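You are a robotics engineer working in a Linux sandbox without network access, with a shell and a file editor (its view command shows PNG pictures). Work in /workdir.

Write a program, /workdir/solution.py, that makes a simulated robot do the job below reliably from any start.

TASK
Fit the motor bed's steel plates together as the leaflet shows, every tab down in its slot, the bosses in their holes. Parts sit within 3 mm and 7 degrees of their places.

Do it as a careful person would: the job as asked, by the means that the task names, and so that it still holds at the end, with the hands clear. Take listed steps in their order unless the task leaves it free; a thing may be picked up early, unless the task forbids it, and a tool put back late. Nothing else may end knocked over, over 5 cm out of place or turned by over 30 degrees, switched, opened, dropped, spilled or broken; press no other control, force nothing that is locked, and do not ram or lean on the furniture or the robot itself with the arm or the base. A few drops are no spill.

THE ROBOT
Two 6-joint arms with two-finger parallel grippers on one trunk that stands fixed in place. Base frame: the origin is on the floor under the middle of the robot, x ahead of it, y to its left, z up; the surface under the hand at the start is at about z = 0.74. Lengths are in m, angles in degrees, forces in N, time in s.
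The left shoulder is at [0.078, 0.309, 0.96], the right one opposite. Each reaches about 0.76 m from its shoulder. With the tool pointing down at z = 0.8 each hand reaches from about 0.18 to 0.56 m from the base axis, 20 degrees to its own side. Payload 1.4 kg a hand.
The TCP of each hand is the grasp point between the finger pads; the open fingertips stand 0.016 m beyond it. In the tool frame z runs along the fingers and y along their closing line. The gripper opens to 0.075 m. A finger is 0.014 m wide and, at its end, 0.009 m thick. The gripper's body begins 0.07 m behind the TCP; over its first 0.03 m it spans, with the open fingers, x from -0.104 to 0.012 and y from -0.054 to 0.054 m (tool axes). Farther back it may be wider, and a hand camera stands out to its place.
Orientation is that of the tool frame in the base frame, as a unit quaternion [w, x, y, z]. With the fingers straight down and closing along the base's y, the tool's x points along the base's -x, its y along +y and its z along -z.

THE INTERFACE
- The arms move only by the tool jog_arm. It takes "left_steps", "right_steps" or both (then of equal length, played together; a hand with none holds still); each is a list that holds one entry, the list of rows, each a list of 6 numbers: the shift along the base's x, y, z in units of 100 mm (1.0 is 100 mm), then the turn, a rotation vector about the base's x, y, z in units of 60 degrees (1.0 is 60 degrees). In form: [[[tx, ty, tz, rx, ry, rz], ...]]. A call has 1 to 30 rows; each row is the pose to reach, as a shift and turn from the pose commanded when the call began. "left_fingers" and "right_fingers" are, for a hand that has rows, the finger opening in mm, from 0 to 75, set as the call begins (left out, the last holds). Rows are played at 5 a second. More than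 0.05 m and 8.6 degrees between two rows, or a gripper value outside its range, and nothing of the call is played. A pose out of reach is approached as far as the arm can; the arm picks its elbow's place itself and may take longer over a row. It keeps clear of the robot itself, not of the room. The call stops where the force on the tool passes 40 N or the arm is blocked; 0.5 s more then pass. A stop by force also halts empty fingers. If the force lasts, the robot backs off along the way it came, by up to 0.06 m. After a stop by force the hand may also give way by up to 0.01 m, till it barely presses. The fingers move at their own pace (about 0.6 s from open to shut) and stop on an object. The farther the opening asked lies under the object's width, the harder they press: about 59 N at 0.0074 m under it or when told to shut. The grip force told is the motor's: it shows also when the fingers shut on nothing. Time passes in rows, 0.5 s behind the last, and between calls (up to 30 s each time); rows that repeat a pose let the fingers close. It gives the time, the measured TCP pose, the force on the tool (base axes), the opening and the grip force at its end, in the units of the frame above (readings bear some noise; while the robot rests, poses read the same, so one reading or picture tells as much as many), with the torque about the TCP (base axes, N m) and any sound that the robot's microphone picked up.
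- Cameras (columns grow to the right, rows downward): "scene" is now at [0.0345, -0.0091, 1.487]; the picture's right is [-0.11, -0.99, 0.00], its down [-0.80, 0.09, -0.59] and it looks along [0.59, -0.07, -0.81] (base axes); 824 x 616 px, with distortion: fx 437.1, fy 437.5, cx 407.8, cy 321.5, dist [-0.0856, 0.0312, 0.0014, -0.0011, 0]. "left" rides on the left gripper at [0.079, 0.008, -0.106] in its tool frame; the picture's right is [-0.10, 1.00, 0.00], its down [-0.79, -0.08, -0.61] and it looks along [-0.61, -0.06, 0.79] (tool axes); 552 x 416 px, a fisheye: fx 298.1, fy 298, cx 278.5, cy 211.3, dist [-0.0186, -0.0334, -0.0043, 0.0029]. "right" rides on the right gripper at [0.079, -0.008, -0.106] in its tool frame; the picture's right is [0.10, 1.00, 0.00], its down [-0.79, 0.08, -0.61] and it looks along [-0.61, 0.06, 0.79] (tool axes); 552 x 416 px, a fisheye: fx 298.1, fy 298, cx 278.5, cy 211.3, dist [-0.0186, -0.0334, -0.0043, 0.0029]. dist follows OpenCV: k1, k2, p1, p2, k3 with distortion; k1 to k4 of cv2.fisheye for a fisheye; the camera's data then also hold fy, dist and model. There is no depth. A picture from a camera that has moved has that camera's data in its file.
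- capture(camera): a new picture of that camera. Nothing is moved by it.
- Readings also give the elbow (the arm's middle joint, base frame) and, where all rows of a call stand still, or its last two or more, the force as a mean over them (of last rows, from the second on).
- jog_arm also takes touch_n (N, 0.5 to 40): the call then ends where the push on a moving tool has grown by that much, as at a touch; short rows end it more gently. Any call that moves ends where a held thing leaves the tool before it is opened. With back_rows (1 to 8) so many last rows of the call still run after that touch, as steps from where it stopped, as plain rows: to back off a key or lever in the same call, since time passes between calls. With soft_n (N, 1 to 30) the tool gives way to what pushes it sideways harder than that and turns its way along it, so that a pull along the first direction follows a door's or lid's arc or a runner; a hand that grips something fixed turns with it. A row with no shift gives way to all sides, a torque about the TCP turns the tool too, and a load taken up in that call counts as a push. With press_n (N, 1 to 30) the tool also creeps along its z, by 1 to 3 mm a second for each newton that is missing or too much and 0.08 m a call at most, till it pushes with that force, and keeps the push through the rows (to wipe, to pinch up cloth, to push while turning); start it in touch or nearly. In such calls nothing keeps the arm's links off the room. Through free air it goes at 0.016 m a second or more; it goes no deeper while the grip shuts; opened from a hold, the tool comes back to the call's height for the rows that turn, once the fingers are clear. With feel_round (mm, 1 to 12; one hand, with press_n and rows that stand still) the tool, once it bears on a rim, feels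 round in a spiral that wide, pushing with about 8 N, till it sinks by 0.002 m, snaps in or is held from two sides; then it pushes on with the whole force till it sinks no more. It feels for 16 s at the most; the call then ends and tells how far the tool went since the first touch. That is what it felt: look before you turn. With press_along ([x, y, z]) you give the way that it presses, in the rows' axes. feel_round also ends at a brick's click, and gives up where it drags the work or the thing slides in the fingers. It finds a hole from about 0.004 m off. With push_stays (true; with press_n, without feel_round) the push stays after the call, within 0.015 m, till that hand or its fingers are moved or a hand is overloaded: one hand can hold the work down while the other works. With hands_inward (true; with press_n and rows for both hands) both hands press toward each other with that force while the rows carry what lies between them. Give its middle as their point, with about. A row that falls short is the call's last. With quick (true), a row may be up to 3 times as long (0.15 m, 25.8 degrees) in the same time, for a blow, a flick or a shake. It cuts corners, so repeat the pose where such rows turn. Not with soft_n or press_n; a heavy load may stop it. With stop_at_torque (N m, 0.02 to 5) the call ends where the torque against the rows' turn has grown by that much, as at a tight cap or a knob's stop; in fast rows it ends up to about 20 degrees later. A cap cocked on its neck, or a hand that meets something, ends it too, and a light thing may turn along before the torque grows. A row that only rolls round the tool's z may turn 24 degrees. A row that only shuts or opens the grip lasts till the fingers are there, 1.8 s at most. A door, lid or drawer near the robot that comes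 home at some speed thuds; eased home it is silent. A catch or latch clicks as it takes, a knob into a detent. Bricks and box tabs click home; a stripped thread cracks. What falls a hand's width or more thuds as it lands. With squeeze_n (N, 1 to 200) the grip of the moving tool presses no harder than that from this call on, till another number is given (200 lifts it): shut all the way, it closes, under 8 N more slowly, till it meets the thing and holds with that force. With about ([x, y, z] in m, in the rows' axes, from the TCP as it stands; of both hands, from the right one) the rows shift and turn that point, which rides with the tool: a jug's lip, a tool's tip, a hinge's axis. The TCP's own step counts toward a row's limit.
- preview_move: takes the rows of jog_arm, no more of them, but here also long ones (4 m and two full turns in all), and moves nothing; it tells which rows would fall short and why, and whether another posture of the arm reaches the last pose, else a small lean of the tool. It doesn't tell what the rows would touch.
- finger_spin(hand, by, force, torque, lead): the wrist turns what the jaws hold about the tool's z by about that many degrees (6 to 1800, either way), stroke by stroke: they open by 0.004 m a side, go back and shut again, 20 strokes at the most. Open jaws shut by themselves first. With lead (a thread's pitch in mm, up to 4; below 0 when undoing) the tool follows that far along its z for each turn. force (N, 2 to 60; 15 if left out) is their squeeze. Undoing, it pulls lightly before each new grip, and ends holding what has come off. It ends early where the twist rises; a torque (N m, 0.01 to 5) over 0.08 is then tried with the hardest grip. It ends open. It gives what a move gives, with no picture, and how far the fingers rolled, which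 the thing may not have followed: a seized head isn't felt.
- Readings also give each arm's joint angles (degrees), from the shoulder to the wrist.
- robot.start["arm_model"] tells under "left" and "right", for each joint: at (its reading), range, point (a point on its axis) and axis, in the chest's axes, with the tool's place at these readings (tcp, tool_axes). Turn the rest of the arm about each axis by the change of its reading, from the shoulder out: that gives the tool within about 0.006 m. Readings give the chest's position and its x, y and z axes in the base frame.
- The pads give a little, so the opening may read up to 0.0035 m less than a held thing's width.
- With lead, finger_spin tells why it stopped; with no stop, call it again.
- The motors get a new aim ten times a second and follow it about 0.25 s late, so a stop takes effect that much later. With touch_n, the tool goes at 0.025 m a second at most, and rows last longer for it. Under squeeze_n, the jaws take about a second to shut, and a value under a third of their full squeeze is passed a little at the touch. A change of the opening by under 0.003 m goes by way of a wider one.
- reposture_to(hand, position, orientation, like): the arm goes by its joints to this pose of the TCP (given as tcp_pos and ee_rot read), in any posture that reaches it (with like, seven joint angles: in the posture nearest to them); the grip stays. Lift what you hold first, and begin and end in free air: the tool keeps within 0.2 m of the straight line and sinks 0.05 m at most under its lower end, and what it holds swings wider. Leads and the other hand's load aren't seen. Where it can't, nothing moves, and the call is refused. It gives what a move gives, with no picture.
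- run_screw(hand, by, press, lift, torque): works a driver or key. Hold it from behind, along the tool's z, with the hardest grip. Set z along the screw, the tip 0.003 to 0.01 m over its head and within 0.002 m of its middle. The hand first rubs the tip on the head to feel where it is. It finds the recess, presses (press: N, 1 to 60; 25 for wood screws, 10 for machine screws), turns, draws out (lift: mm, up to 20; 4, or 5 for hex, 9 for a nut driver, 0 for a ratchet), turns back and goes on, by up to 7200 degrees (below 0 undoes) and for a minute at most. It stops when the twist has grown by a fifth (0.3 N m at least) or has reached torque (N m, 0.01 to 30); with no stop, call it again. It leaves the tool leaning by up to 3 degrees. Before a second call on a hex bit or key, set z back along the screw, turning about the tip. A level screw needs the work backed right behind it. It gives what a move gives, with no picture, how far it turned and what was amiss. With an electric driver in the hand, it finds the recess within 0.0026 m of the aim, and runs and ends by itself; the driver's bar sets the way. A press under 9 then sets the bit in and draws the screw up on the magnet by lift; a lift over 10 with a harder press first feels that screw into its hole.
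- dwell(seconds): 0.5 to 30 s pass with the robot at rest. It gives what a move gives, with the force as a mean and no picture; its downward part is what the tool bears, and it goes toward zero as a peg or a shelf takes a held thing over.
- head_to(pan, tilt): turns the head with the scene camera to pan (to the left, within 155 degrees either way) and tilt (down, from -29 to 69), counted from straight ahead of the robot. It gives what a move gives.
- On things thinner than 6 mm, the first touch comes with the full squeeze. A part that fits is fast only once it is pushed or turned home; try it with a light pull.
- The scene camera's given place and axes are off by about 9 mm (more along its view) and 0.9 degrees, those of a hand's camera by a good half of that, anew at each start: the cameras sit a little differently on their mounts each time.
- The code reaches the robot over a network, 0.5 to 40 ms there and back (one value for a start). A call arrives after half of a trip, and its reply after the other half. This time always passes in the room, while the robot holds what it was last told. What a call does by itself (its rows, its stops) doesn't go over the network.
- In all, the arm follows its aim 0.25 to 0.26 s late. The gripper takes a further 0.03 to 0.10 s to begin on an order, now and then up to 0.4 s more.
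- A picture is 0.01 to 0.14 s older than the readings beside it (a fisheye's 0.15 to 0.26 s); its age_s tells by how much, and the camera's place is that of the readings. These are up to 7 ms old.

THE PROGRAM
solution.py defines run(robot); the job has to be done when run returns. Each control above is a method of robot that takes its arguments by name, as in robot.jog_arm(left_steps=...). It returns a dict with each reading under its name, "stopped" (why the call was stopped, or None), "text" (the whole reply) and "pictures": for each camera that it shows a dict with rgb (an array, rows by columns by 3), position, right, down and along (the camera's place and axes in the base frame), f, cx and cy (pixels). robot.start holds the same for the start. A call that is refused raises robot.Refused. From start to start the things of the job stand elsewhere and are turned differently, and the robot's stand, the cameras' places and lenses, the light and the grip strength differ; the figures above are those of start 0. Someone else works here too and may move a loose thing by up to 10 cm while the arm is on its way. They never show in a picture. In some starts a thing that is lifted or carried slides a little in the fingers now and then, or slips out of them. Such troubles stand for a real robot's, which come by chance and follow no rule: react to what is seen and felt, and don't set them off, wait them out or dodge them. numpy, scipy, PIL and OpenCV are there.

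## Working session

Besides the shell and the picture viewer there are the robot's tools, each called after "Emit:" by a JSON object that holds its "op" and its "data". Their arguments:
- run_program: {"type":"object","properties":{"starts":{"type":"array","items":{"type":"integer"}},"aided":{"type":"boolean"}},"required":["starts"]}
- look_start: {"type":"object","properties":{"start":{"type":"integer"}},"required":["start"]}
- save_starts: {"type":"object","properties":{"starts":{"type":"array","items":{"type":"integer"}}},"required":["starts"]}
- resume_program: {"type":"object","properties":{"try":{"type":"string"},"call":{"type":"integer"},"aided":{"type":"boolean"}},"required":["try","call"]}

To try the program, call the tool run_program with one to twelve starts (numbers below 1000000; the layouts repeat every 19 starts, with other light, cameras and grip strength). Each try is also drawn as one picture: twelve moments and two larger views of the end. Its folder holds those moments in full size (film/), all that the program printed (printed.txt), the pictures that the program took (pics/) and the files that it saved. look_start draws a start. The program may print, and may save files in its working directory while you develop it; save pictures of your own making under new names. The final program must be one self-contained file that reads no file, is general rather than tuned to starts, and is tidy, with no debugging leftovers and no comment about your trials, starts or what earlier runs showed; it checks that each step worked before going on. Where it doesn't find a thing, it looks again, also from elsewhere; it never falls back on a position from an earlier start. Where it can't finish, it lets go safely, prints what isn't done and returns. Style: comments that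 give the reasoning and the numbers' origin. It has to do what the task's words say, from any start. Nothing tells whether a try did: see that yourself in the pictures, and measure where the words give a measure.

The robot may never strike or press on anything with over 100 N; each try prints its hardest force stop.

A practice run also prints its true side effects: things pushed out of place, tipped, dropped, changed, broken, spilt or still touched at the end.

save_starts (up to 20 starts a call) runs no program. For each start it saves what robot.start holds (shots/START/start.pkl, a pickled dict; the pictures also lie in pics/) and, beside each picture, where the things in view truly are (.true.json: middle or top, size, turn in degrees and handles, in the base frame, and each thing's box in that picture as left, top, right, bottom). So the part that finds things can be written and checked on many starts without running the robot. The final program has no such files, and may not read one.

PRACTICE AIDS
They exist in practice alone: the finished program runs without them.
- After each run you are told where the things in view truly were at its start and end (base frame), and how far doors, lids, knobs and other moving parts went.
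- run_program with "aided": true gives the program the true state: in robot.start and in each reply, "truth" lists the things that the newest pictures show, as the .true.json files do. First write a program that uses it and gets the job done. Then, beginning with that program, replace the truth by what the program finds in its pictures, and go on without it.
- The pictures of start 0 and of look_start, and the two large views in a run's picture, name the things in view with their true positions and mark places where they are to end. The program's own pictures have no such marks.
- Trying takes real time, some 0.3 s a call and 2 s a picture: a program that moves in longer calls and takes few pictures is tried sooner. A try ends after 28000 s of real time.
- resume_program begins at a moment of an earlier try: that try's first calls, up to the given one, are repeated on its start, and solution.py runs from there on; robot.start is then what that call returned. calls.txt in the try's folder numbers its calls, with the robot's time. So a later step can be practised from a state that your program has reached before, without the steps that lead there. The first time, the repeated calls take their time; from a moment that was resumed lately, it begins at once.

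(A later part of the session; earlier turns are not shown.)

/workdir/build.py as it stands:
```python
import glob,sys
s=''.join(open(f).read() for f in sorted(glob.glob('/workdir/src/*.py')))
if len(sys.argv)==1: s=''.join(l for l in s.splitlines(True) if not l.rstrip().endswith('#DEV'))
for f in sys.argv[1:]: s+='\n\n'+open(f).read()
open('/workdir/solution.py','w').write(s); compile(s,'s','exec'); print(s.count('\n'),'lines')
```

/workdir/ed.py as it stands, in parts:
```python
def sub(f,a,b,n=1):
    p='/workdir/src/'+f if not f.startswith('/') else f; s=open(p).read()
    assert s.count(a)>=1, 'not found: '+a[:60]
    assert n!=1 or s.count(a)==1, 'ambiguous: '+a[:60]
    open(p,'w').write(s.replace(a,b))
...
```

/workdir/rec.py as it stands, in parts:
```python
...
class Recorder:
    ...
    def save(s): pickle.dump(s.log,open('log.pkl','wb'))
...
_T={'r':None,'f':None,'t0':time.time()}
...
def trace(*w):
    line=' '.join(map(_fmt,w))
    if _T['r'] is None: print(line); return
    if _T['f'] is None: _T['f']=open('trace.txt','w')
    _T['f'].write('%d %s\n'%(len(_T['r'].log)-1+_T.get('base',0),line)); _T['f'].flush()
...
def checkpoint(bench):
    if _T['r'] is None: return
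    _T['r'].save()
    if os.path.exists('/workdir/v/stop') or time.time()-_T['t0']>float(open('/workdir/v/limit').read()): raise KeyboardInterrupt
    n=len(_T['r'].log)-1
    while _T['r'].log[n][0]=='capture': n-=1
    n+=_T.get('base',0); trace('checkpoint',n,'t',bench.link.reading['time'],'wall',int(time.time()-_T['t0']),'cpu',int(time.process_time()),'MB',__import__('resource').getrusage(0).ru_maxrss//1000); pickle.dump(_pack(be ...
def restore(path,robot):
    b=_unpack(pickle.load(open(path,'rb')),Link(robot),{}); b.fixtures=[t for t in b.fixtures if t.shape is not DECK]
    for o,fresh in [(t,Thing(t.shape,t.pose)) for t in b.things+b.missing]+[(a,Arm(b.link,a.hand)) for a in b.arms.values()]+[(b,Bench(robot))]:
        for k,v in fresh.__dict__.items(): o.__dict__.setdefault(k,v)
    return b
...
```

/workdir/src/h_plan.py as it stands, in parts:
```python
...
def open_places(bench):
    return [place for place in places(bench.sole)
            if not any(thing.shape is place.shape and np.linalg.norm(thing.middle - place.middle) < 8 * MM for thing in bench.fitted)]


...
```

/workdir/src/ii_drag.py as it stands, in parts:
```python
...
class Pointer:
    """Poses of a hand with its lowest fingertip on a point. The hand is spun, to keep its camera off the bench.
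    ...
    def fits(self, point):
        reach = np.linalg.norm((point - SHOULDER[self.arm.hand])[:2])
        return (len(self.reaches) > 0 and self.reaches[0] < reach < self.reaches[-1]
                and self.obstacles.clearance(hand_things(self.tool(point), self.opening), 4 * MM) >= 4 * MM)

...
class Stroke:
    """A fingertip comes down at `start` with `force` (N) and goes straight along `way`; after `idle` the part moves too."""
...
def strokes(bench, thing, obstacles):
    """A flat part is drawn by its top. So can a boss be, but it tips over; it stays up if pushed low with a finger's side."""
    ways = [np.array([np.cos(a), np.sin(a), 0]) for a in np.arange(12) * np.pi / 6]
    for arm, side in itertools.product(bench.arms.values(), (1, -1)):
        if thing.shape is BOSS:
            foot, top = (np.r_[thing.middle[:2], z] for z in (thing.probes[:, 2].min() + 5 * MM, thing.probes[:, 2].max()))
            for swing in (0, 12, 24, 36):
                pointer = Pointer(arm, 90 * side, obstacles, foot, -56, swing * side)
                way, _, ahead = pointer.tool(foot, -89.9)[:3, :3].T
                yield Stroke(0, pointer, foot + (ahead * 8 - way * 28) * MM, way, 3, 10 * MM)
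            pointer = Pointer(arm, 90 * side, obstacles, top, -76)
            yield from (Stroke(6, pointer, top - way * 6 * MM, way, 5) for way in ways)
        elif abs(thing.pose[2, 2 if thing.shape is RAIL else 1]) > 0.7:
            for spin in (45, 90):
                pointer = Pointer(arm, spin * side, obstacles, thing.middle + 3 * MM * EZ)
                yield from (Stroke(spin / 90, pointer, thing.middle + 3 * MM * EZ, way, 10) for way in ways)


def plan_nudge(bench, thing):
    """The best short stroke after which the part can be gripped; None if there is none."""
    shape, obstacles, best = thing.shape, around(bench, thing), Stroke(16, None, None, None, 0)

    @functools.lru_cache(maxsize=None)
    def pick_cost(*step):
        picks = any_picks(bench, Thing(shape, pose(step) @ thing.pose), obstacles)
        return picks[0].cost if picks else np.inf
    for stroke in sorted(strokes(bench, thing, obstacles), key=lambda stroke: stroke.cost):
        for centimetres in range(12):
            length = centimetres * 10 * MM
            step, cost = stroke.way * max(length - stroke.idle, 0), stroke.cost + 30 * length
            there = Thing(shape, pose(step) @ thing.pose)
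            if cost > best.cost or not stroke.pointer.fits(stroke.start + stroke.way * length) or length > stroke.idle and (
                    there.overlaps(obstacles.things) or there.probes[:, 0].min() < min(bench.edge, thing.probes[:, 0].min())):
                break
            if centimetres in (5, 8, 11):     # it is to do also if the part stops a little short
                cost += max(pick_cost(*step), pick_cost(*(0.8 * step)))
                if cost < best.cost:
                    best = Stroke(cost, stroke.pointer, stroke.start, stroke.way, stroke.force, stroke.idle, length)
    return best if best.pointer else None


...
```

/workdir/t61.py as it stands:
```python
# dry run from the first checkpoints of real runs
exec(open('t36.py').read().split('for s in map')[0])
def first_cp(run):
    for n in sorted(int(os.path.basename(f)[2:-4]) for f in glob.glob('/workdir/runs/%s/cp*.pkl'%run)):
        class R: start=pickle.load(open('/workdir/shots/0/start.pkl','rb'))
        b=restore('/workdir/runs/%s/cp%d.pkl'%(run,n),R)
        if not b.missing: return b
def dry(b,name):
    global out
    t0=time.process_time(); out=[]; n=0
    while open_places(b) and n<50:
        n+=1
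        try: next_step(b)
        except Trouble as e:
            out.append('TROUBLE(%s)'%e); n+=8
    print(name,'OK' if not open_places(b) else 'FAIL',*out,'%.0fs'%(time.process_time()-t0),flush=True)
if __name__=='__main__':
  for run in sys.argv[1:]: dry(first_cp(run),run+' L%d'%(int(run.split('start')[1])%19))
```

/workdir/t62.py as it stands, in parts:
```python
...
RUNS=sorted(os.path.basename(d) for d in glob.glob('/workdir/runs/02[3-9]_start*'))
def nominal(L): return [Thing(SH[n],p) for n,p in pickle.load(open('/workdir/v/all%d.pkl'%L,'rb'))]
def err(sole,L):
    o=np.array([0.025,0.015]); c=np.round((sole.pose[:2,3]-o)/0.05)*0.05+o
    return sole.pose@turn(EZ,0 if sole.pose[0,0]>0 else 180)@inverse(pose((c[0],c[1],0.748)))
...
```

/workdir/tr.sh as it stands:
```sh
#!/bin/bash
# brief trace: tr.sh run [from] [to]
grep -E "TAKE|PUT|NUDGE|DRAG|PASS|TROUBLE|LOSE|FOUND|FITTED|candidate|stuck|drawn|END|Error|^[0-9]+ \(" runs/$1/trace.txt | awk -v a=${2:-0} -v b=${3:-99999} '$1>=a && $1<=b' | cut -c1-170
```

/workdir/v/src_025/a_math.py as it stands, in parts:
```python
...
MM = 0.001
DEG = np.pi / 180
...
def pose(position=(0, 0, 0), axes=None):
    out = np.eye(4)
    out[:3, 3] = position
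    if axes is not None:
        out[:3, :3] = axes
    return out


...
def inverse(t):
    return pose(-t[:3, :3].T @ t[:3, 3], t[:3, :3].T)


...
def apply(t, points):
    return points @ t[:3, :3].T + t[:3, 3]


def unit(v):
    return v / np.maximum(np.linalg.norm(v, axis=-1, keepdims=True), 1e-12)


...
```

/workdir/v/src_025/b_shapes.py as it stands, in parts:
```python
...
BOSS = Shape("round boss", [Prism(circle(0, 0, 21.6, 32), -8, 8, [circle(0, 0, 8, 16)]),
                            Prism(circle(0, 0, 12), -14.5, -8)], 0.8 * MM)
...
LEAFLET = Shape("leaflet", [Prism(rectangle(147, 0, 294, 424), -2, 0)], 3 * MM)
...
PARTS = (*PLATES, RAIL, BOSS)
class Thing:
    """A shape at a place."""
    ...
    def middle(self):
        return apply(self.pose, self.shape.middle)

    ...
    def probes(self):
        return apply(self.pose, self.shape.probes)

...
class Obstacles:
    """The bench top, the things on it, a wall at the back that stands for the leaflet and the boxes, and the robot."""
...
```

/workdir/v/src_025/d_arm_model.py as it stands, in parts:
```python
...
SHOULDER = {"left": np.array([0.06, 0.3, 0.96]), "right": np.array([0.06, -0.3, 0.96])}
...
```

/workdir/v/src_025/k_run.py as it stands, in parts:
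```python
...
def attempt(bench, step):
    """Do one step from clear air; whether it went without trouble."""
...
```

```bash
cd /workdir && for f in runs/0{1[6-9],2*}_start*/trace.txt; do r=$(echo $f | cut -d/ -f2); grep -B6 -A1 "slipped out" $f | grep -E "width|slipped|LOSE|PUT" | cut -c1-80 | sed "s/^/$r /"; done | head -80; grep -h "slid?" runs/02[3-5]*/trace.txt | awk '$NF>1.15*$4' | wc -l; grep -H "slid?" runs/02[3-5]*/trace.txt | awk '$NF>1.15*$4' | cut -c6-150
```

```text
023_start20 37 width 20.30
023_start20 38 PUT round boss [0.426 0.450 0.754] [0.00 0.00 1.00]
023_start20 40 TROUBLE the round boss slipped out of the fingers
023_start20 40 LOSE round boss [0.428 0.451 0.813]
023_start20 54 width 33.60
023_start20 55 PUT top rail [0.396 -0.570 0.743] [0.00 0.00 1.00]
023_start20 58 TROUBLE the top rail slipped out of the fingers
023_start20 58 LOSE top rail [0.399 -0.573 0.760]
023_start31 136 width 4.50
023_start31 138 TROUBLE the square middle rib slipped out of the fingers
023_start31 138 LOSE square middle rib [0.444 0.296 0.879]
024_start47 97 width 33.50
024_start47 98 PUT top rail [0.444 0.480 0.743] [0.00 0.00 1.00]
024_start47 99 TROUBLE the top rail slipped out of the fingers
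024_start47 99 LOSE top rail [0.597 -0.048 0.874]
024_start47 400 width 33.40
024_start47 419 TROUBLE the top rail slipped out of the fingers
024_start47 419 LOSE top rail [0.463 0.008 0.827]
024_start48 87 width 33.30
024_start48 88 TROUBLE the top rail slipped out of the fingers
024_start48 88 LOSE top rail [0.381 -0.010 0.796]
025_start66 52 width 20.10
025_start66 53 PUT round boss [0.457 -0.360 0.754] [0.00 0.00 1.00]
025_start66 54 TROUBLE the round boss slipped out of the fingers
025_start66 54 LOSE round boss [0.418 0.040 0.855]
025_start66 76 width 20.50
025_start66 77 PUT round boss [0.457 -0.360 0.754] [0.00 0.00 1.00]
025_start66 78 TROUBLE the round boss slipped out of the fingers
025_start66 78 LOSE round boss [0.410 0.110 0.854]
025_start66 191 width 4.90
025_start66 192 TROUBLE the long rib slipped out of the fingers
025_start66 192 LOSE long rib [0.462 -0.297 0.832]
025_start66 504 width 33.00
025_start66 505 TROUBLE the top rail slipped out of the fingers
025_start66 505 LOSE top rail [0.686 0.268 0.801]
025_start67 88 width 21.80
025_start67 89 PUT round boss [0.438 -0.420 0.751] [0.97 0.24 0.00]
025_start67 90 TROUBLE the round boss slipped out of the fingers
025_start67 90 LOSE round boss [0.382 -0.231 0.886]
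4
024_start49/trace.txt:381 slid? 0.51 300.00 [2.07 -0.02 3.57 0.27 -0.45 0.12] 0.82 488.70
025_start54/trace.txt:236 slid? 0.39 117.63 [6.05 0.38 10.22 -0.20 4.10 -0.14] 0.65 220.47
025_start60/trace.txt:110 slid? 0.41 155.99 [5.44 0.09 18.89 -0.08 0.58 -0.15] 0.73 288.37
025_start62/trace.txt:414 slid? 0.45 121.44 [6.13 -0.53 -5.29 0.42 -0.36 0.24] 0.63 173.96
```

```bash
cd /workdir && ./tr.sh 023_start31 125 260 | cut -c1-150; ls runs/023_start31 | tr '\n' ' '; cat v/resume.txt; cat v/c1.txt v/c2.txt | cut -c1-230
```

```text
129 FITTED long rib [-0.00 0.18 -0.19 -0.13 0.02 0.19] 0.69 446
129 TAKE square middle rib left 1.27 [5.00 0.00 -46.36 0.00 -30.00 0.00]
138 TROUBLE the square middle rib slipped out of the fingers
138 LOSE square middle rib [0.444 0.296 0.879]
147 candidate square middle rib [0.582 0.551 0.770] [0.010 0.564 0.826] 0.54
184 candidate square middle rib [0.419 0.305 0.768] [0.00 1.00 0.00] 0.72
184 FOUND square middle rib [0.419 0.305 0.768] [0.00 1.00 0.00]
184 TAKE square middle rib left 1.38 [5.00 0.00 -46.36 0.00 -30.00 0.00]
217 FITTED square middle rib [-0.10 0.22 -0.27 0.06 -0.16 0.10] 0.78 295
217 TROUBLE the square middle rib cannot be taken as it lies
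217 LOSE square middle rib [0.419 0.305 0.768]
227 candidate square middle rib [0.421 0.311 0.771] [-0.00 0.99 0.13] 0.32
calls.txt cp127.pkl cp138.pkl cp183.pkl cp215.pkl cp265.pkl cp28.pkl cp310.pkl cp316.pkl cp361.pkl cp406.pkl cp41.pkl cp412.pkl cp418.pkl cp424.pkl cp430.pkl cp55.pkl cp70.pkl cp99.pkl film.png log.pkl printed.txt s0082_held.jpg s0082_held.pkl s0101_fitted.jpg s0101_fitted.pkl s0114_held.jpg s0114_held.pkl s0129_fitted.jpg s0129_fitted.pkl s0184_found.jpg s0184_found.pkl s0195_held.jpg s0195_held.pkl s0217_fitted.jpg s0217_fitted.pkl s0266_found.jpg s0266_found.pkl s0311_found.jpg s0311_found.pkl s0317_found.jpg s0317_found.pkl s0362_found.jpg s0362_found.pkl s0407_found.jpg s0407_found.pkl s0413_found.jpg s0413_found.pkl s0419_found.jpg s0419_found.pkl s0425_found.jpg s0425_found.pkl s0431_found.jpg s0431_found.pkl s0476_found.jpg s0476_found.pkl solution.py trace.txt 017_start12 118
L0/1 56 OK Br-15:0>0.47,-0.24 Bl38:3>0.38,0.15 Rl-10:4>0.44,0.42 DRAGr-45/32 DRAGr-45/22 DRAGr-45/12 | | Rl-30:4 Rr-50:6 Br-15:1 Bl-15:1 Br0:1 Br-30:1 46s
L1/1 37 OK Br0:-0>0.44,-0.42 Rl-50:5>0.44,0.45 DRAGl-45/11 | | Rl-30:4 Rl-30:4 Br-15:1 Br-30:1 Bl-15:2 Br-50:2 27s
L2/1 41 OK Rr-50:6>0.46,-0.45 Rr-10:4>0.40,-0.57 NUDGEl-90 f3 [-0.04 -0.09 -0.  ] | | Rr-30:4 Rr-10:3 Br-30:1 Br-50:2 Br-50:2 Br-56:11 21s
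L0/2 20 OK Br-15:0>0.49,-0.21 Bl38:4>0.40,0.18 Rl0:3>0.46,0.45 DRAGr-45/33 DRAGr-45/23 DRAGr-45/13 | | Rl-30:4 Rr-50:5 Br-15:1 Bl-15:1 Br0:1 Br20:1 44s
L1/2 35 OK Bl-15:0>0.43,0.45 Rl-50:5>0.40,0.57 DRAGl-45/11 | | Rl-20:4 Rl-20:4 Br-15:1 Bl-15:1 Bl-30:1 Br-50:2 22s
L2/2 28 OK Rr-50:5>0.46,-0.45 Rr-10:4>0.40,-0.57 NUDGEl-90 f3 [-0.03 -0.07 -0.  ] | | Rr-30:4 Rr-10:3 Br-15:1 Br-40:2 Br-50:2 Br-50:7 28s
```

```bash
cd /workdir; sleep 575; cat v/c1.txt v/c2.txt | wc -l
```

```text
41
```

```bash
cd /workdir && sleep 575; cat v/c1.txt v/c2.txt | wc -l; cat t48.py
```

```text
57
# flat plates at some places: is there a way?
exec(open('/workdir/dev.py').read())
b=fake_bench(8)
for shape in PLATES:
    t=[t for t in b.loose if t.shape is shape][0]; keep=t.pose
    for x,y,base,yaw,roll in [(0.35,0.02,8,20,90),(0.36,0.0,8,110,-90),(0.53,0.45,0,200,90),(0.5,-0.52,0,70,90)]:
        t.pose=shift(x,y)@resting(shape,roll,0,base,[yaw])[0]; t0=time.process_time()
        picks=plan_picks(b,t,grips_for(shape)+makeshift_grips(shape),around(b,t)); lay=plan_laying(b,picks,place_for(b,t)) if picks else None
        p=plan_passing(b,picks) if picks and not lay else None
        print(shape.name,x,y,yaw,len(picks),picks and round(picks[0].cost,1),'lay' if lay else p and (p[0].arm.hand,p[0].grip.tool[:3,3]*1000,round(p[1].cost,1),p[1].grip.tool[:3,3]*1000,p[1].grip.tool[:3,2],p[0].goal[:3,3]),round(time.process_time()-t0,1))
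    t.pose=keep
```

```bash
cd /workdir && sleep 400; cat v/c1.txt v/c2.txt | sort -V | sed 's/ -0\.  \]/]/g; s/>0\.[0-9]*,-\?0\.[0-9]*//g' | cut -c1-200
```

```text
AttributeError: 'NoneType' object has no attribute 'things'
AttributeError: 'NoneType' object has no attribute 'things'
L0/1 56 OK Br-15:0 Bl38:3 Rl-10:4 DRAGr-45/32 DRAGr-45/22 DRAGr-45/12 | | Rl-30:4 Rr-50:6 Br-15:1 Bl-15:1 Br0:1 Br-30:1 46s
L0/2 20 OK Br-15:0 Bl38:4 Rl0:3 DRAGr-45/33 DRAGr-45/23 DRAGr-45/13 | | Rl-30:4 Rr-50:5 Br-15:1 Bl-15:1 Br0:1 Br20:1 44s
L0/3 20 OK Br-15:0 Bl38:4 Rl0:3 DRAGr-45/33 DRAGr-45/25 DRAGr-45/15 DRAGr-45/5 | | Rl-30:4 Rr-40:4 Br-15:1 Bl-15:1 Br0:1 Br20:1 39s
L1/1 37 OK Br0:-0 Rl-50:5 DRAGl-45/11 | | Rl-30:4 Rl-30:4 Br-15:1 Br-30:1 Bl-15:2 Br-50:2 27s
L1/2 35 OK Bl-15:0 Rl-50:5 DRAGl-45/11 | | Rl-20:4 Rl-20:4 Br-15:1 Bl-15:1 Bl-30:1 Br-50:2 22s
L1/3 31 OK Br0:-0 Rl-40:5 DRAGl-45/11 | | Rl-10:3 Rl-10:3 Br0:1 Br-15:1 Bl-15:1 Br-30:1 32s
L2/1 41 OK Rr-50:6 Rr-10:4 NUDGEl-90 f3 [-0.04 -0.09] | | Rr-30:4 Rr-10:3 Br-30:1 Br-50:2 Br-50:2 Br-56:11 21s
L2/2 28 OK Rr-50:5 Rr-10:4 NUDGEl-90 f3 [-0.03 -0.07] | | Rr-30:4 Rr-10:3 Br-15:1 Br-40:2 Br-50:2 Br-50:7 28s
L2/3 59 OK Rr-50:5 Rr-10:4 NUDGEl-90 f3 [-0.04 -0.09] | | Rr-30:4 Rr-10:3 Br-30:1 Br-50:2 Br-50:2 Br-56:12 21s
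L3/1 47 OK Rr0:3 DRAGr45/5 | | Rr-10:3 Rl-10:3 Br0:1 Br-15:1 Br38:7 Br38:10 58s
L3/2 37 OK Rr0:4 DRAGr45/5 | | Rl-10:3 Rr-10:3 Br-15:1 Br-15:1 Br38:6 Br33:6 63s
L3/3 40 OK Rr0:4 DRAGr45/5 | | Rr-10:3 Rl-10:3 Br0:1 Br-15:1 Br38:6 Br-40:8 55s
L4/1 53 OK Bl-30:0 Rr0:4 Rr-50:4 | | Rr-20:3 Rr-10:3 Br0:1 Bl-15:1 Br-15:1 Br-30:1 27s
L4/2 54 OK Br0:-0 Rr-50:4 Rl-10:4 | | Rl-20:3 Rr-10:3 Br-15:1 Br-30:1 Br-30:1 Br-30:1 30s
L4/3 54 OK Br0:-0 Rr-10:3 Rl-20:2 | | Rl-10:3 Rr-20:3 Br-15:1 Br-30:1 Br-30:1 Br-30:1 33s
L5/1 35 OK Rr-30:4 DRAGl-45/25 DRAGl-45/15 | | Rr-40:4 Rl-50:6 Br-30:1 Br-40:2 Br-56:3 Bl-40:5 33s
L5/2 47 OK Rr-30:5 DRAGl45/22 DRAGl-45/12 | | Rr-40:4 Rl-50:6 Br-30:1 Br-40:2 Br-50:2 Br-30:4 31s
L5/3 37 OK Rr-40:5 DRAGl45/24 DRAGl45/15 DRAGl45/5 Br-53:11 | | Rl-40:4 Rr-20:3 Br-30:1 Br-40:2 Br-40:2 Bl-40:6 38s
L6/1 47 OK Bl0:-0 Rl-30:4 | | Rr-50:4 Rl-10:3 Br-15:1 Bl-15:1 Br-40:2 Br-50:2 20s
L6/2 47 OK Bl0:-0 Rl-30:4 | | Rr-50:4 Rl-10:3 Br-15:1 Bl-15:1 Br-40:2 Br-50:2 21s
L6/3 59 OK Bl0:-0 Rl-30:4 | | Rl-20:4 Rr-50:7 Bl-30:1 Br-30:1 Br-40:2 Br-50:2 24s
L7/1 24 FAIL Bl-40:1 Rr-40:4 DRAGl-45/20 DRAGl-45/9 Bl-82:6L | | Rl-40:5 Rr-20:3 Br-30:1 Bl-30:1 Bl38:5 TROUBLE(the round boss cannot be taken as it lies) TROUBLE(the round boss cannot be taken as it 
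L7/2 24 FAIL Bl-40:1 Rr-40:4 DRAGl-45/20 DRAGl-45/9 Bl82:2L | | Rl-40:5 Rr-20:3 Br-30:1 Bl-30:1 Bl38:5 TROUBLE(the round boss cannot be taken as it lies) TROUBLE(the round boss cannot be taken as it l
L7/3 67 OK Bl-40:1 Rr-30:4 DRAGl-45/20 DRAGl-45/10 NUDGEr90 f5 [-0.08  0.    0.  ] Bl-90:6L | | Rr-40:4 Rl-40:5 Br-30:1 Bl-30:1 Br-50:2 Bl38:5 56s
L8/1 19 OK Bl0:-0 Rr0:3 | | Rl-10:2 Rr-10:3 Bl0:1 Bl-15:1 Br0:1 Br33:7 68s
L8/2 62 OK Bl0:-0 Rr0:4 | | Rl-10:2 Rr-10:3 Bl-15:1 Bl-15:1 Bl-30:1 Br-30:1 33s
L8/3 49 OK Bl0:-0 Rr0:3 | | Rl-10:2 Rr-10:3 Bl-15:1 Bl-15:1 Bl-30:1 Br-30:1 30s
L9/1 47 OK Br0:-0 Br-30:0 Rl-50:4 DRAGl-45/22 DRAGl45/11 | | Rl-20:3 Rl-40:5 Br-15:1 Br-40:1 Bl-72:9 Bl-67:11 30s
L9/2 53 OK Br0:-0 Br-15:0 Rr-20:2 DRAGl-45/22 DRAGl-45/10 | | Rr-30:4 Rl-40:5 Br0:1 Br-30:1 Bl-72:7 Bl-72:8 40s
L9/3 48 OK Br-15:0 Br-30:0 Rl-50:4 DRAGl-45/27 DRAGl-45/10 | | Rl-20:3 Rl-40:5 Br-15:1 Br-30:1 Bl-72:8 Br-67:11 25s
L10/1 48 OK Bl0:-0 Rr-40:4 Rr0:4 Bl114:15L | | Rr-10:3 Rr0:3 Br0:1 Bl-15:1 Br-30:1 Bl38:6 37s
L10/2 35 OK Bl0:-0 Rr-40:4 Rl0:4 Br90:10L | | Rl-10:3 Rr0:3 Br0:1 Bl-15:1 Br-30:1 Br38:6 48s
L10/3 27 OK Bl0:-0 Rr-40:4 Rr0:3 Bl114:13L | | Rr-10:3 Rr0:3 Br0:1 Bl-15:1 Br-30:1 Bl38:5 35s
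L11/1 43 OK Br0:-0 Rl-10:4 DRAGr45/3 | | Rl-40:4 Rl-40:10 Rl-20:3 Br-15:1 Br-15:1 Bl-40:2 Br-50:2 21s
L12/1 28 OK Bl-15:0 Rr0:3 Br90:1L | | Rl-40:3 Rr-10:3 Br-15:1 Bl0:1 Br-30:1 Br38:6 39s
L13/1 35 OK Br20:0 Br-30:0 Bl-30:0 Rl-10:4 | | Rl-50:5 DRAGl-45/24 DRAGl-45/14 Rl-50:5 Br-30:1 Bl-30:1 Bl-40:1 Br-56:7 23s
L14/1 27 OK Rl-20:2 Rr0:4 | | Rl0:3 Rr-10:3 Bl-15:1 Br-30:1 Br-15:1 Br-50:2 22s
L15/1 49 OK Br0:-0 Rr0:4 DRAGl-45/4 | | Rr-10:3 Rr-30:4 Br-15:1 Br-30:1 Bl-30:1 Br-30:1 23s
L16/1 31 OK Br0:-0 Bl0:-0 DRAGl45/22 DRAGl-45/13 Rr-30:4 | | Rr-30:4 Rl-30:4 Br-15:1 Bl-15:1 Br20:1 Br-50:2 41s
L17/1 24 OK Br-30:0 Rl-20:5 Rr-40:5 | | Rl-30:4 Rr-20:3 Br-30:1 Br-40:2 Bl-50:2 Br-72:7 12s
L18/1 39 OK Bl-30:0 DRAGl-45/6 | | Rr-30:3 Rl-30:4 Br-15:1 Bl-15:1 Br-15:1 Br-15:1 25s
Traceback (most recent call last):
Traceback (most recent call last):
  File "/workdir/t62.py", line 11, in combo
  File "/workdir/t62.py", line 11, in combo
  File "/workdir/t62.py", line 19, in <module>
  File "/workdir/t62.py", line 19, in <module>
    K=nominal(L) if not same or rng.random()<0.3 else first_cp(same[rng.integers(len(same))]).things
```

```bash
cd /workdir && sed -i 's/^def nominal/RUNS=[r for r in RUNS if first_cp(r)]\ndef nominal/' t62.py && cat > t63.py <<'E'
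exec(open('t62.py').read().split("if __name__=='__main__':\n  for seed")[0])
K0=nominal(7); boss=max((t for t in K0 if t.shape is BOSS),key=lambda t:t.middle[0])
for run in RUNS:
    b=first_cp(run); X=err(b.sole,0)@inverse(err(K0[0],7)); arm=b.arms['right']
    top=apply(X,np.r_[boss.middle[:2],boss.probes[:,2].max()]); need=np.linalg.norm((top-SHOULDER['right'])[:2]); o=[]
    for side in (1,-1):
        p=Pointer(arm,90*side,Obstacles([]),top,-76); u=unit((top-SHOULDER['right'])*[1,1,0])
        ok=[d for d in range(-40,40) if p.fits(top+u*d*MM)]
        o.append('%d..%d (kin %d) pitch %d'%(min(ok or [99]),max(ok or [-99]),(p.reaches[-1]-need)*1000,p.pitches[-1]))
    print(run,'%.3f'%need,o,(arm.calibration.values[6:12]/DEG).round(1))
E
python3 t63.py
```

```text
023_start19 0.725 ['-40..39 (kin 69) pitch -83', '-40..39 (kin 66) pitch -80'] [ 0.4 -0.1  0.2 -0.3  0.8 -2.7]
023_start20 0.754 ['-40..16 (kin 16) pitch -82', '-40..19 (kin 19) pitch -82'] [ 0.4  0.5 -0.3  0.   0.2 -0.8]
023_start22 0.753 ['-40..15 (kin 15) pitch -80', '-40..15 (kin 15) pitch -79'] [ 0.   0.6 -0.4 -0.3 -0.1 -2.7]
023_start24 0.746 ['-40..-5 (kin -4) pitch -79', '-40..-2 (kin -1) pitch -83'] [-1.4 -0.8  0.  -2.9  2.  -4.4]
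023_start27 0.754 ['-40..13 (kin 13) pitch -80', '-40..16 (kin 16) pitch -82'] [ 0.3 -0.   0.  -1.1 -0.3  4. ]
023_start28 0.757 ['-40..25 (kin 25) pitch -81', '-40..25 (kin 25) pitch -81'] [ 0.6  0.4  0.2  1.7 -0.4 -1.1]
023_start31 0.731 ['-40..39 (kin 57) pitch -82', '-40..39 (kin 57) pitch -81'] [-0.3 -0.4 -0.2 -2.1 -0.3 -2.1]
023_start35 0.747 ['-40..14 (kin 14) pitch -79', '-40..14 (kin 14) pitch -81'] [-0.7  0.1 -0.5 -0.2 -1.9 -1.8]
023_start37 0.739 ['-40..5 (kin 5) pitch -83', '-40..5 (kin 5) pitch -80'] [-0.1  0.2 -0.5 -2.3 -0.6  1.5]
024_start38 0.741 ['-40..15 (kin 15) pitch -79', '-40..18 (kin 18) pitch -83'] [-0.1  0.6  0.  -0.3  1.3 -2.6]
024_start39 0.739 ['-40..16 (kin 16) pitch -80', '-40..16 (kin 16) pitch -79'] [-0.8  0.4 -0.  -0.4  0.4 -0.2]
024_start40 0.755 ['-40..10 (kin 10) pitch -80', '-40..10 (kin 10) pitch -79'] [ 0.7  0.5 -0.3 -1.7  0.7  3.2]
024_start41 0.756 ['-40..18 (kin 18) pitch -83', '-40..15 (kin 15) pitch -79'] [ 0.4  0.4  0.4 -0.7  0.2 -2.3]
024_start43 0.762 ['-40..-1 (kin 0) pitch -83', '-40..-1 (kin 0) pitch -82'] [-0.4  0.4  0.  -3.4 -0.  -5.8]
024_start45 0.761 ['-40..7 (kin 7) pitch -80', '-40..7 (kin 7) pitch -80'] [-1.   0.1 -0.5 -1.5  3.3  0.5]
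024_start47 0.740 ['-40..24 (kin 24) pitch -80', '-40..24 (kin 24) pitch -83'] [ 0.4  1.1  0.5  1.  -0.3 -1.3]
024_start48 0.738 ['-40..12 (kin 12) pitch -82', '-40..12 (kin 12) pitch -81'] [-0.9  0.1 -0.1 -1.6  0.2  2.3]
024_start49 0.748 ['-40..22 (kin 22) pitch -79', '-40..25 (kin 25) pitch -83'] [ 0.8  0.4  0.2  1.3 -1.  -1.4]
024_start51 0.767 ['-40..25 (kin 25) pitch -81', '-40..25 (kin 25) pitch -82'] [ 0.6  0.6  0.1  1.7  1.2 -4.5]
025_start50 0.738 ['-40..5 (kin 5) pitch -79', '-40..5 (kin 5) pitch -80'] [-0.4  0.2 -0.1 -2.6 -0.4 -2.4]
025_start53 0.745 ['-40..39 (kin 40) pitch -83', '-40..39 (kin 40) pitch -81'] [ 0.3  0.2  1.   3.9 -1.3  0. ]
025_start54 0.744 ['-40..14 (kin 14) pitch -82', '-40..11 (kin 11) pitch -80'] [ 0.2  0.3 -0.5 -0.4 -1.9 -2. ]
025_start56 0.739 ['-40..2 (kin 2) pitch -80', '-40..2 (kin 2) pitch -79'] [-0.4  0.2 -0.2 -3.  -0.4  2. ]
025_start59 0.733 ['-40..11 (kin 11) pitch -80', '-40..11 (kin 11) pitch -82'] [ 0.5  0.2 -0.2 -1.6  0.6  3.3]
025_start60 0.749 ['-40..19 (kin 19) pitch -83', '-40..16 (kin 16) pitch -81'] [ 1.3  0.3  0.4 -0.7  0.3 -2.5]
025_start62 0.743 ['-40..-2 (kin -1) pitch -83', '-40..-5 (kin -4) pitch -79'] [ 0.4  0.2 -1.7 -2.   1.1 -6. ]
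025_start64 0.750 ['-40..8 (kin 8) pitch -83', '-40..8 (kin 8) pitch -82'] [-0.2  0.1 -0.5 -1.7  3.3  0.4]
025_start66 0.752 ['-40..24 (kin 24) pitch -81', '-40..24 (kin 24) pitch -80'] [ 0.2  0.7  0.2  1.3 -0.3 -1.2]
025_start67 0.742 ['-40..14 (kin 14) pitch -81', '-40..11 (kin 11) pitch -79'] [-0.1  0.4 -0.1 -1.4  0.3  2.6]
```

```bash
cd /workdir && cat > /tmp/e.py <<'E'
from ed import *
sub('ii_drag.py','''            yield from (Stroke(6, pointer, top - way * 6 * MM, way, 5) for way in ways)''',
'''            yield from (Stroke(7.5 + on / 4, pointer, top + way * on * MM, way, 5) for way in ways for on in (-6, 0, 6))''')
sub('ii_drag.py','Stroke(16, None, None, None, 0)','Stroke(16 + 4 * thing.balks, None, None, None, 0)')
E
PYTHONPATH=. python3 /tmp/e.py
cat >> t62.py <<'E'
E
cat > t64.py <<'E'
exec(open('t62.py').read().split("if __name__=='__main__':\n  for seed")[0])
ALL=RUNS
for run in sys.argv[2:]:
    L=int(sys.argv[1]); b=first_cp(run); K=nominal(L); X=err(b.sole,0)@inverse(err(K[0],L)); K=[Thing(t.shape,X@t.pose) for t in K]
    b.sole=K[0]; b.fitted=[]; b.loose=[t for t in K if t.shape in PARTS]; b.fixtures=[t for t in K[1:] if t not in b.loose]; b.wall=[t for t in K if t.shape is LEAFLET][0].pose[0,3]+0.04
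    dry(b,'L%d %s'%(L,run))
E
export OMP_NUM_THREADS=1 OPENBLAS_NUM_THREADS=1; (python3 t64.py 7 023_start24 025_start62 024_start43; python3 t64.py 2 023_start24 ) > v/c3.txt 2>&1 &
export OMP_NUM_THREADS=1 OPENBLAS_NUM_THREADS=1; (python3 t64.py 16 023_start24 025_start62;  python3 t64.py 2 025_start62 024_start43; python3 t64.py 5 025_start62 023_start24) > v/c4.txt 2>&1; wait; cat v/c3.txt v/c4.txt | cut -c1-300
cat > e10.py <<'E'
def run(robot):
    cv2.setNumThreads(1)
    robot=Recorder(robot); _T['r']=robot
    try:
        path,n=open('/workdir/v/resume.txt').read().split()[:2]; _T['base']=int(n); open('base.txt','w').write(path+' '+n); b=restore('/workdir/runs/%s/cp%s.pkl'%(path,n),robot)
        want=len(open_places(b))-int((open('/workdir/v/resume.txt').read().split()+[1])[2]); bad=0
        while len(open_places(b))>want and bad<6:
            checkpoint(b); bad+=not attempt(b,next_step)
        checkpoint(b); trace('END',len(open_places(b)),'open')
    except BaseException:
        trace(traceback.format_exc()); print(traceback.format_exc(limit=-1,chain=False)[-300:])
    finally: robot.save()
E
echo "023_start31 215" > v/resume.txt; python3 build.py rec.py e10.py
```

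```text
L7 023_start24 OK Bl-40:1>0.44,-0.18 Rr-40:4>0.50,-0.48 DRAGl-45/20 DRAGl-45/9 NUDGEr-90 f5 [-0.11  0.    0.  ] Bl74:3>0.44,0.45L | | Rl-40:5 Rr-20:3 Br-30:1 Bl-30:1 Br-50:2 Bl38:5 51s
L7 025_start62 OK Bl-40:1>0.43,-0.18 Rr-30:6>0.40,-0.51 DRAGl-45/19 DRAGl-45/9 NUDGEr-90 f5 [-0.11  0.    0.  ] Bl74:3>0.43,0.45L | | Rl-40:5 Rr-20:3 Bl-30:1 Br-40:2 Br-50:2 Bl38:5 60s
L7 024_start43 OK Bl-30:1>0.43,-0.18 Rr-40:4>0.52,-0.48 DRAGl-45/21 DRAGl-45/11 NUDGEr-90 f5 [-0.11  0.    0.  ] Bl74:3>0.43,0.45L | | Rl-30:4 Rr-20:3 Bl-30:1 Bl-40:1 Br-50:2 Bl38:5 47s
L2 023_start24 OK Rr-50:5>0.45,-0.45 Rr-10:3>0.39,-0.57 NUDGEr-90 f5 [-0.08  0.    0.  ] NUDGEl-90 f3 [-0.04 -0.09 -0.  ] | | Rr-40:4 Rr-20:3 Br-30:1 Br-50:2 Br-40:2 Br-56:2 73s
L16 023_start24 OK Bl0:-0>0.41,0.21 Br0:-0>0.44,-0.42 Rr-50:5>0.56,-0.39 DRAGl45/22 DRAGl45/9 NUDGEr90 f5 [-0.05  0.    0.  ] | | Rl-40:4 Rr-20:3 Br-30:1 Bl-15:1 Bl-40:1 Br-50:2 74s
L16 025_start62 OK Br-30:0>0.46,-0.36 Bl0:-0>0.40,0.21 Rr-50:5>0.46,-0.45 DRAGl45/22 DRAGl45/11 NUDGEr90 f5 [-0.05  0.    0.  ] | | Rl-40:5 Rr-20:3 Bl-30:1 Bl-40:1 Br-15:1 Br-50:2 70s
L2 025_start62 OK Rr-50:5>0.44,-0.45 Rr-10:3>0.38,-0.57 NUDGEr-90 f5 [-0.08  0.    0.  ] NUDGEl90 f5 [-0.04  0.03  0.  ] | | Rr-40:4 Rr-20:3 Br-30:1 Br-50:2 Br-50:2 Bl-50:3 95s
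L2 024_start43 OK Rr-50:5>0.47,-0.45 Rl-20:4>0.38,0.48 NUDGEr-90 f5 [-0.08  0.    0.  ] NUDGEl90 f5 [-0.04  0.03  0.  ] | | Rl-10:3 Rr-20:3 Br-30:1 Br-50:2 Br-50:2 Bl-50:2 83s
L5 025_start62 OK Rr-40:5>0.49,-0.42 DRAGl45/17 DRAGl-45/7 NUDGEr90 f5 [-0.   -0.08  0.  ] | | Rl-40:5 Rr-20:3 Br-30:1 Br-40:2 Br-50:4 Bl-30:6 62s
L5 023_start24 OK Rr-30:5>0.50,-0.42 DRAGl45/17 DRAGl45/12 Br-30:0>0.41,-0.48 | | Rr-50:5 Rl-50:9 Br-40:1 Br-40:2 Bl-30:6 Br-56:10 36s
2845 lines
```

Emit:
{"op": "resume_program", "data": {"try": "023_start31", "call": 215}}

```text
start 31: the program ran to its end; ended at 920 s after 102 calls; force stops 0; side effects: none; picture: runs/026_start31/film.png
truly, at the start (base frame, m): square middle rib middle [0.393, 0.317, 0.779], turned -29.0 degrees; long rib middle [0.332, -0.317, 0.78], turned -9.0 degrees; sloped end rib middle [0.418, 0.362, 0.783], turned -29.0 degrees; lifting eye middle [0.291, -0.255, 0.78], turned -9.0 degrees; top rail middle [0.327, -0.032, 0.751], turned -173.0 degrees; square middle rib middle [0.367, 0.272, 0.779], turned -29.0 degrees; long rib middle [0.323, -0.372, 0.78], turned -9.0 degrees; sloped end rib middle [0.342, 0.226, 0.783], turned -29.0 degrees; lifting eye middle [0.39, -0.271, 0.78], turned -9.0 degrees; top rail middle [0.536, 0.039, 0.757], turned -68.0 degrees; round boss middle [0.539, -0.38, 0.751], turned 153.0 degrees; round boss middle [0.555, -0.322, 0.751], turned 129.0 degrees; round boss middle [0.243, -0.208, 0.75], turned 2.0 degrees; round boss middle [0.331, -0.091, 0.759], turned -61.0 degrees; sole plate middle [0.325, -0.035, 0.744], turned -90.0 degrees; long plate stand middle [0.332, -0.317, 0.753], turned -99.0 degrees
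truly, at the end (base frame, m): square middle rib middle [0.324, -0.01, 0.779], turned -180.0 degrees; long rib middle [0.297, -0.035, 0.772], turned 90.0 degrees; sloped end rib middle [0.418, 0.365, 0.783], turned -29.0 degrees; lifting eye middle [0.291, -0.255, 0.78], turned -9.0 degrees; top rail middle [0.384, -0.485, 0.743], turned 153.0 degrees; square middle rib middle [0.325, -0.06, 0.779], turned 0.0 degrees; long rib middle [0.353, -0.035, 0.772], turned 90.0 degrees; sloped end rib middle [0.341, 0.226, 0.783], turned -29.0 degrees; lifting eye middle [0.39, -0.271, 0.78], turned -9.0 degrees; top rail middle [0.536, 0.039, 0.757], turned -68.0 degrees; round boss middle [0.539, -0.38, 0.751], turned 153.0 degrees; round boss middle [0.555, -0.322, 0.751], turned 129.0 degrees; round boss middle [0.355, -0.546, 0.75], turned -126.0 degrees; round boss middle [0.443, -0.216, 0.751], turned 71.0 degrees; sole plate middle [0.325, -0.035, 0.744], turned -90.0 degrees; rail rest middle [0.522, 0.063, 0.747], turned -79.0 degrees
```

```bash
cd /workdir && ./tr.sh 026_start31; grep -E "near|width|miss|let go" runs/026_start31/trace.txt | head -30 | cut -c1-140
```

```text
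231 candidate square middle rib [0.433 0.340 0.768] [-0.00 1.00 0.00] 0.66
231 FOUND square middle rib [0.433 0.340 0.768] [-0.00 1.00 0.00]
231 NUDGE square middle rib left 45 0 [0.433 0.340 0.771] [-0.043 -0.025 0.000] 10
236   drawn [-43.30 -25.00 0.00] miss [10.65 6.87 -0.79] [3.50 2.10 3.70]
239 TAKE square middle rib left 5.93 56.00 [2.59 -15.07 -28.00 -89.44 -11.77 11.77]
245 PASS square middle rib [0.430 0.080 0.857] [-0.677 -0.595 0.433]
249 TAKE square middle rib right 7.95 5.00 [-53.42 0.00 -46.43 0.00 20.00 0.00]
259 PUT square middle rib [0.365 -0.311 0.748] [0.00 0.00 1.00]
270 TAKE square middle rib right 1.32 5.00 [5.00 0.00 -46.36 0.00 -30.00 0.00]
294   stuck
317 FITTED square middle rib [-0.55 -0.81 -0.03 -0.61 -0.14 -0.07] 0.71 331
317 END 10 open
216 near square middle rib [0.00 0.00 0.00 0.00 0.00 0.00] 0.00 0
216 near square middle rib [0.00 0.00 0.00 0.00 0.00 0.00] 0.00 0
216 near square middle rib [0.00 0.00 0.00 0.00 0.00 0.00] 0.00 0
216 near square middle rib [0.00 0.00 0.00 0.00 0.00 0.00] 0.00 0
216 near square middle rib [0.00 0.00 0.00 0.00 0.00 0.00] 0.00 0
231 near sloped end rib [0.25 -3.67 0.03 6.25 0.00 0.05] 0.69 452
231 near sloped end rib [0.23 0.15 0.24 0.42 0.15 -0.13] 0.78 455
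231 near top rail [-0.63 -1.19 -0.02 0.52 0.15 0.34] 0.83 119
231 near square middle rib [-9.02 -9.31 -0.97 -2.59 -0.98 0.19] 0.28 496
231 near square middle rib [1.10 11.90 0.01 -0.11 -1.42 -0.43] 0.25 501
231 near square middle rib [-0.08 11.57 2.31 -2.07 0.04 -0.13] 0.39 555
231 near square middle rib [4.02 11.64 -0.14 -4.68 -0.02 0.33] 0.46 108
231 near square middle rib [0.31 13.71 0.11 -7.54 0.02 -0.16] 0.53 98
233 near square middle rib [-0.42 0.06 -0.88 0.16 0.34 0.02] 0.86 302
236   drawn [-43.30 -25.00 0.00] miss [10.65 6.87 -0.79] [3.50 2.10 3.70]
239 near square middle rib [-5.26 -13.63 1.09 0.10 -0.10 1.87] 0.82 316
241 near square middle rib [0.54 -0.76 -0.56 0.32 0.15 -0.06] 0.81 322
243 miss [0.83 0.18 0.51 0.07 0.02 0.22]
244 width 55.10
251 near square middle rib [1.60 3.41 -1.62 0.08 0.02 -0.08] 0.79 93
253 miss [-1.22 0.43 -0.21 -0.36 0.21 0.08]
254 width 4.80
257 let go, spring [0.20 0.40 -0.59 0.09 -0.02 0.03]
268 let go, spring [-0.50 0.82 -0.49 -0.09 0.00 0.13]
270 near square middle rib [1.08 0.21 -0.43 -0.02 -0.08 -0.03] 0.90 164
272 near square middle rib [1.20 -0.27 -0.24 -0.61 -0.39 -0.28] 0.69 177
274 miss [-1.87 0.43 -0.87 -0.17 0.00 0.42]
275 width 4.50
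314 let go, spring [1.01 -0.22 0.42 0.11 -0.07 -0.16]
```

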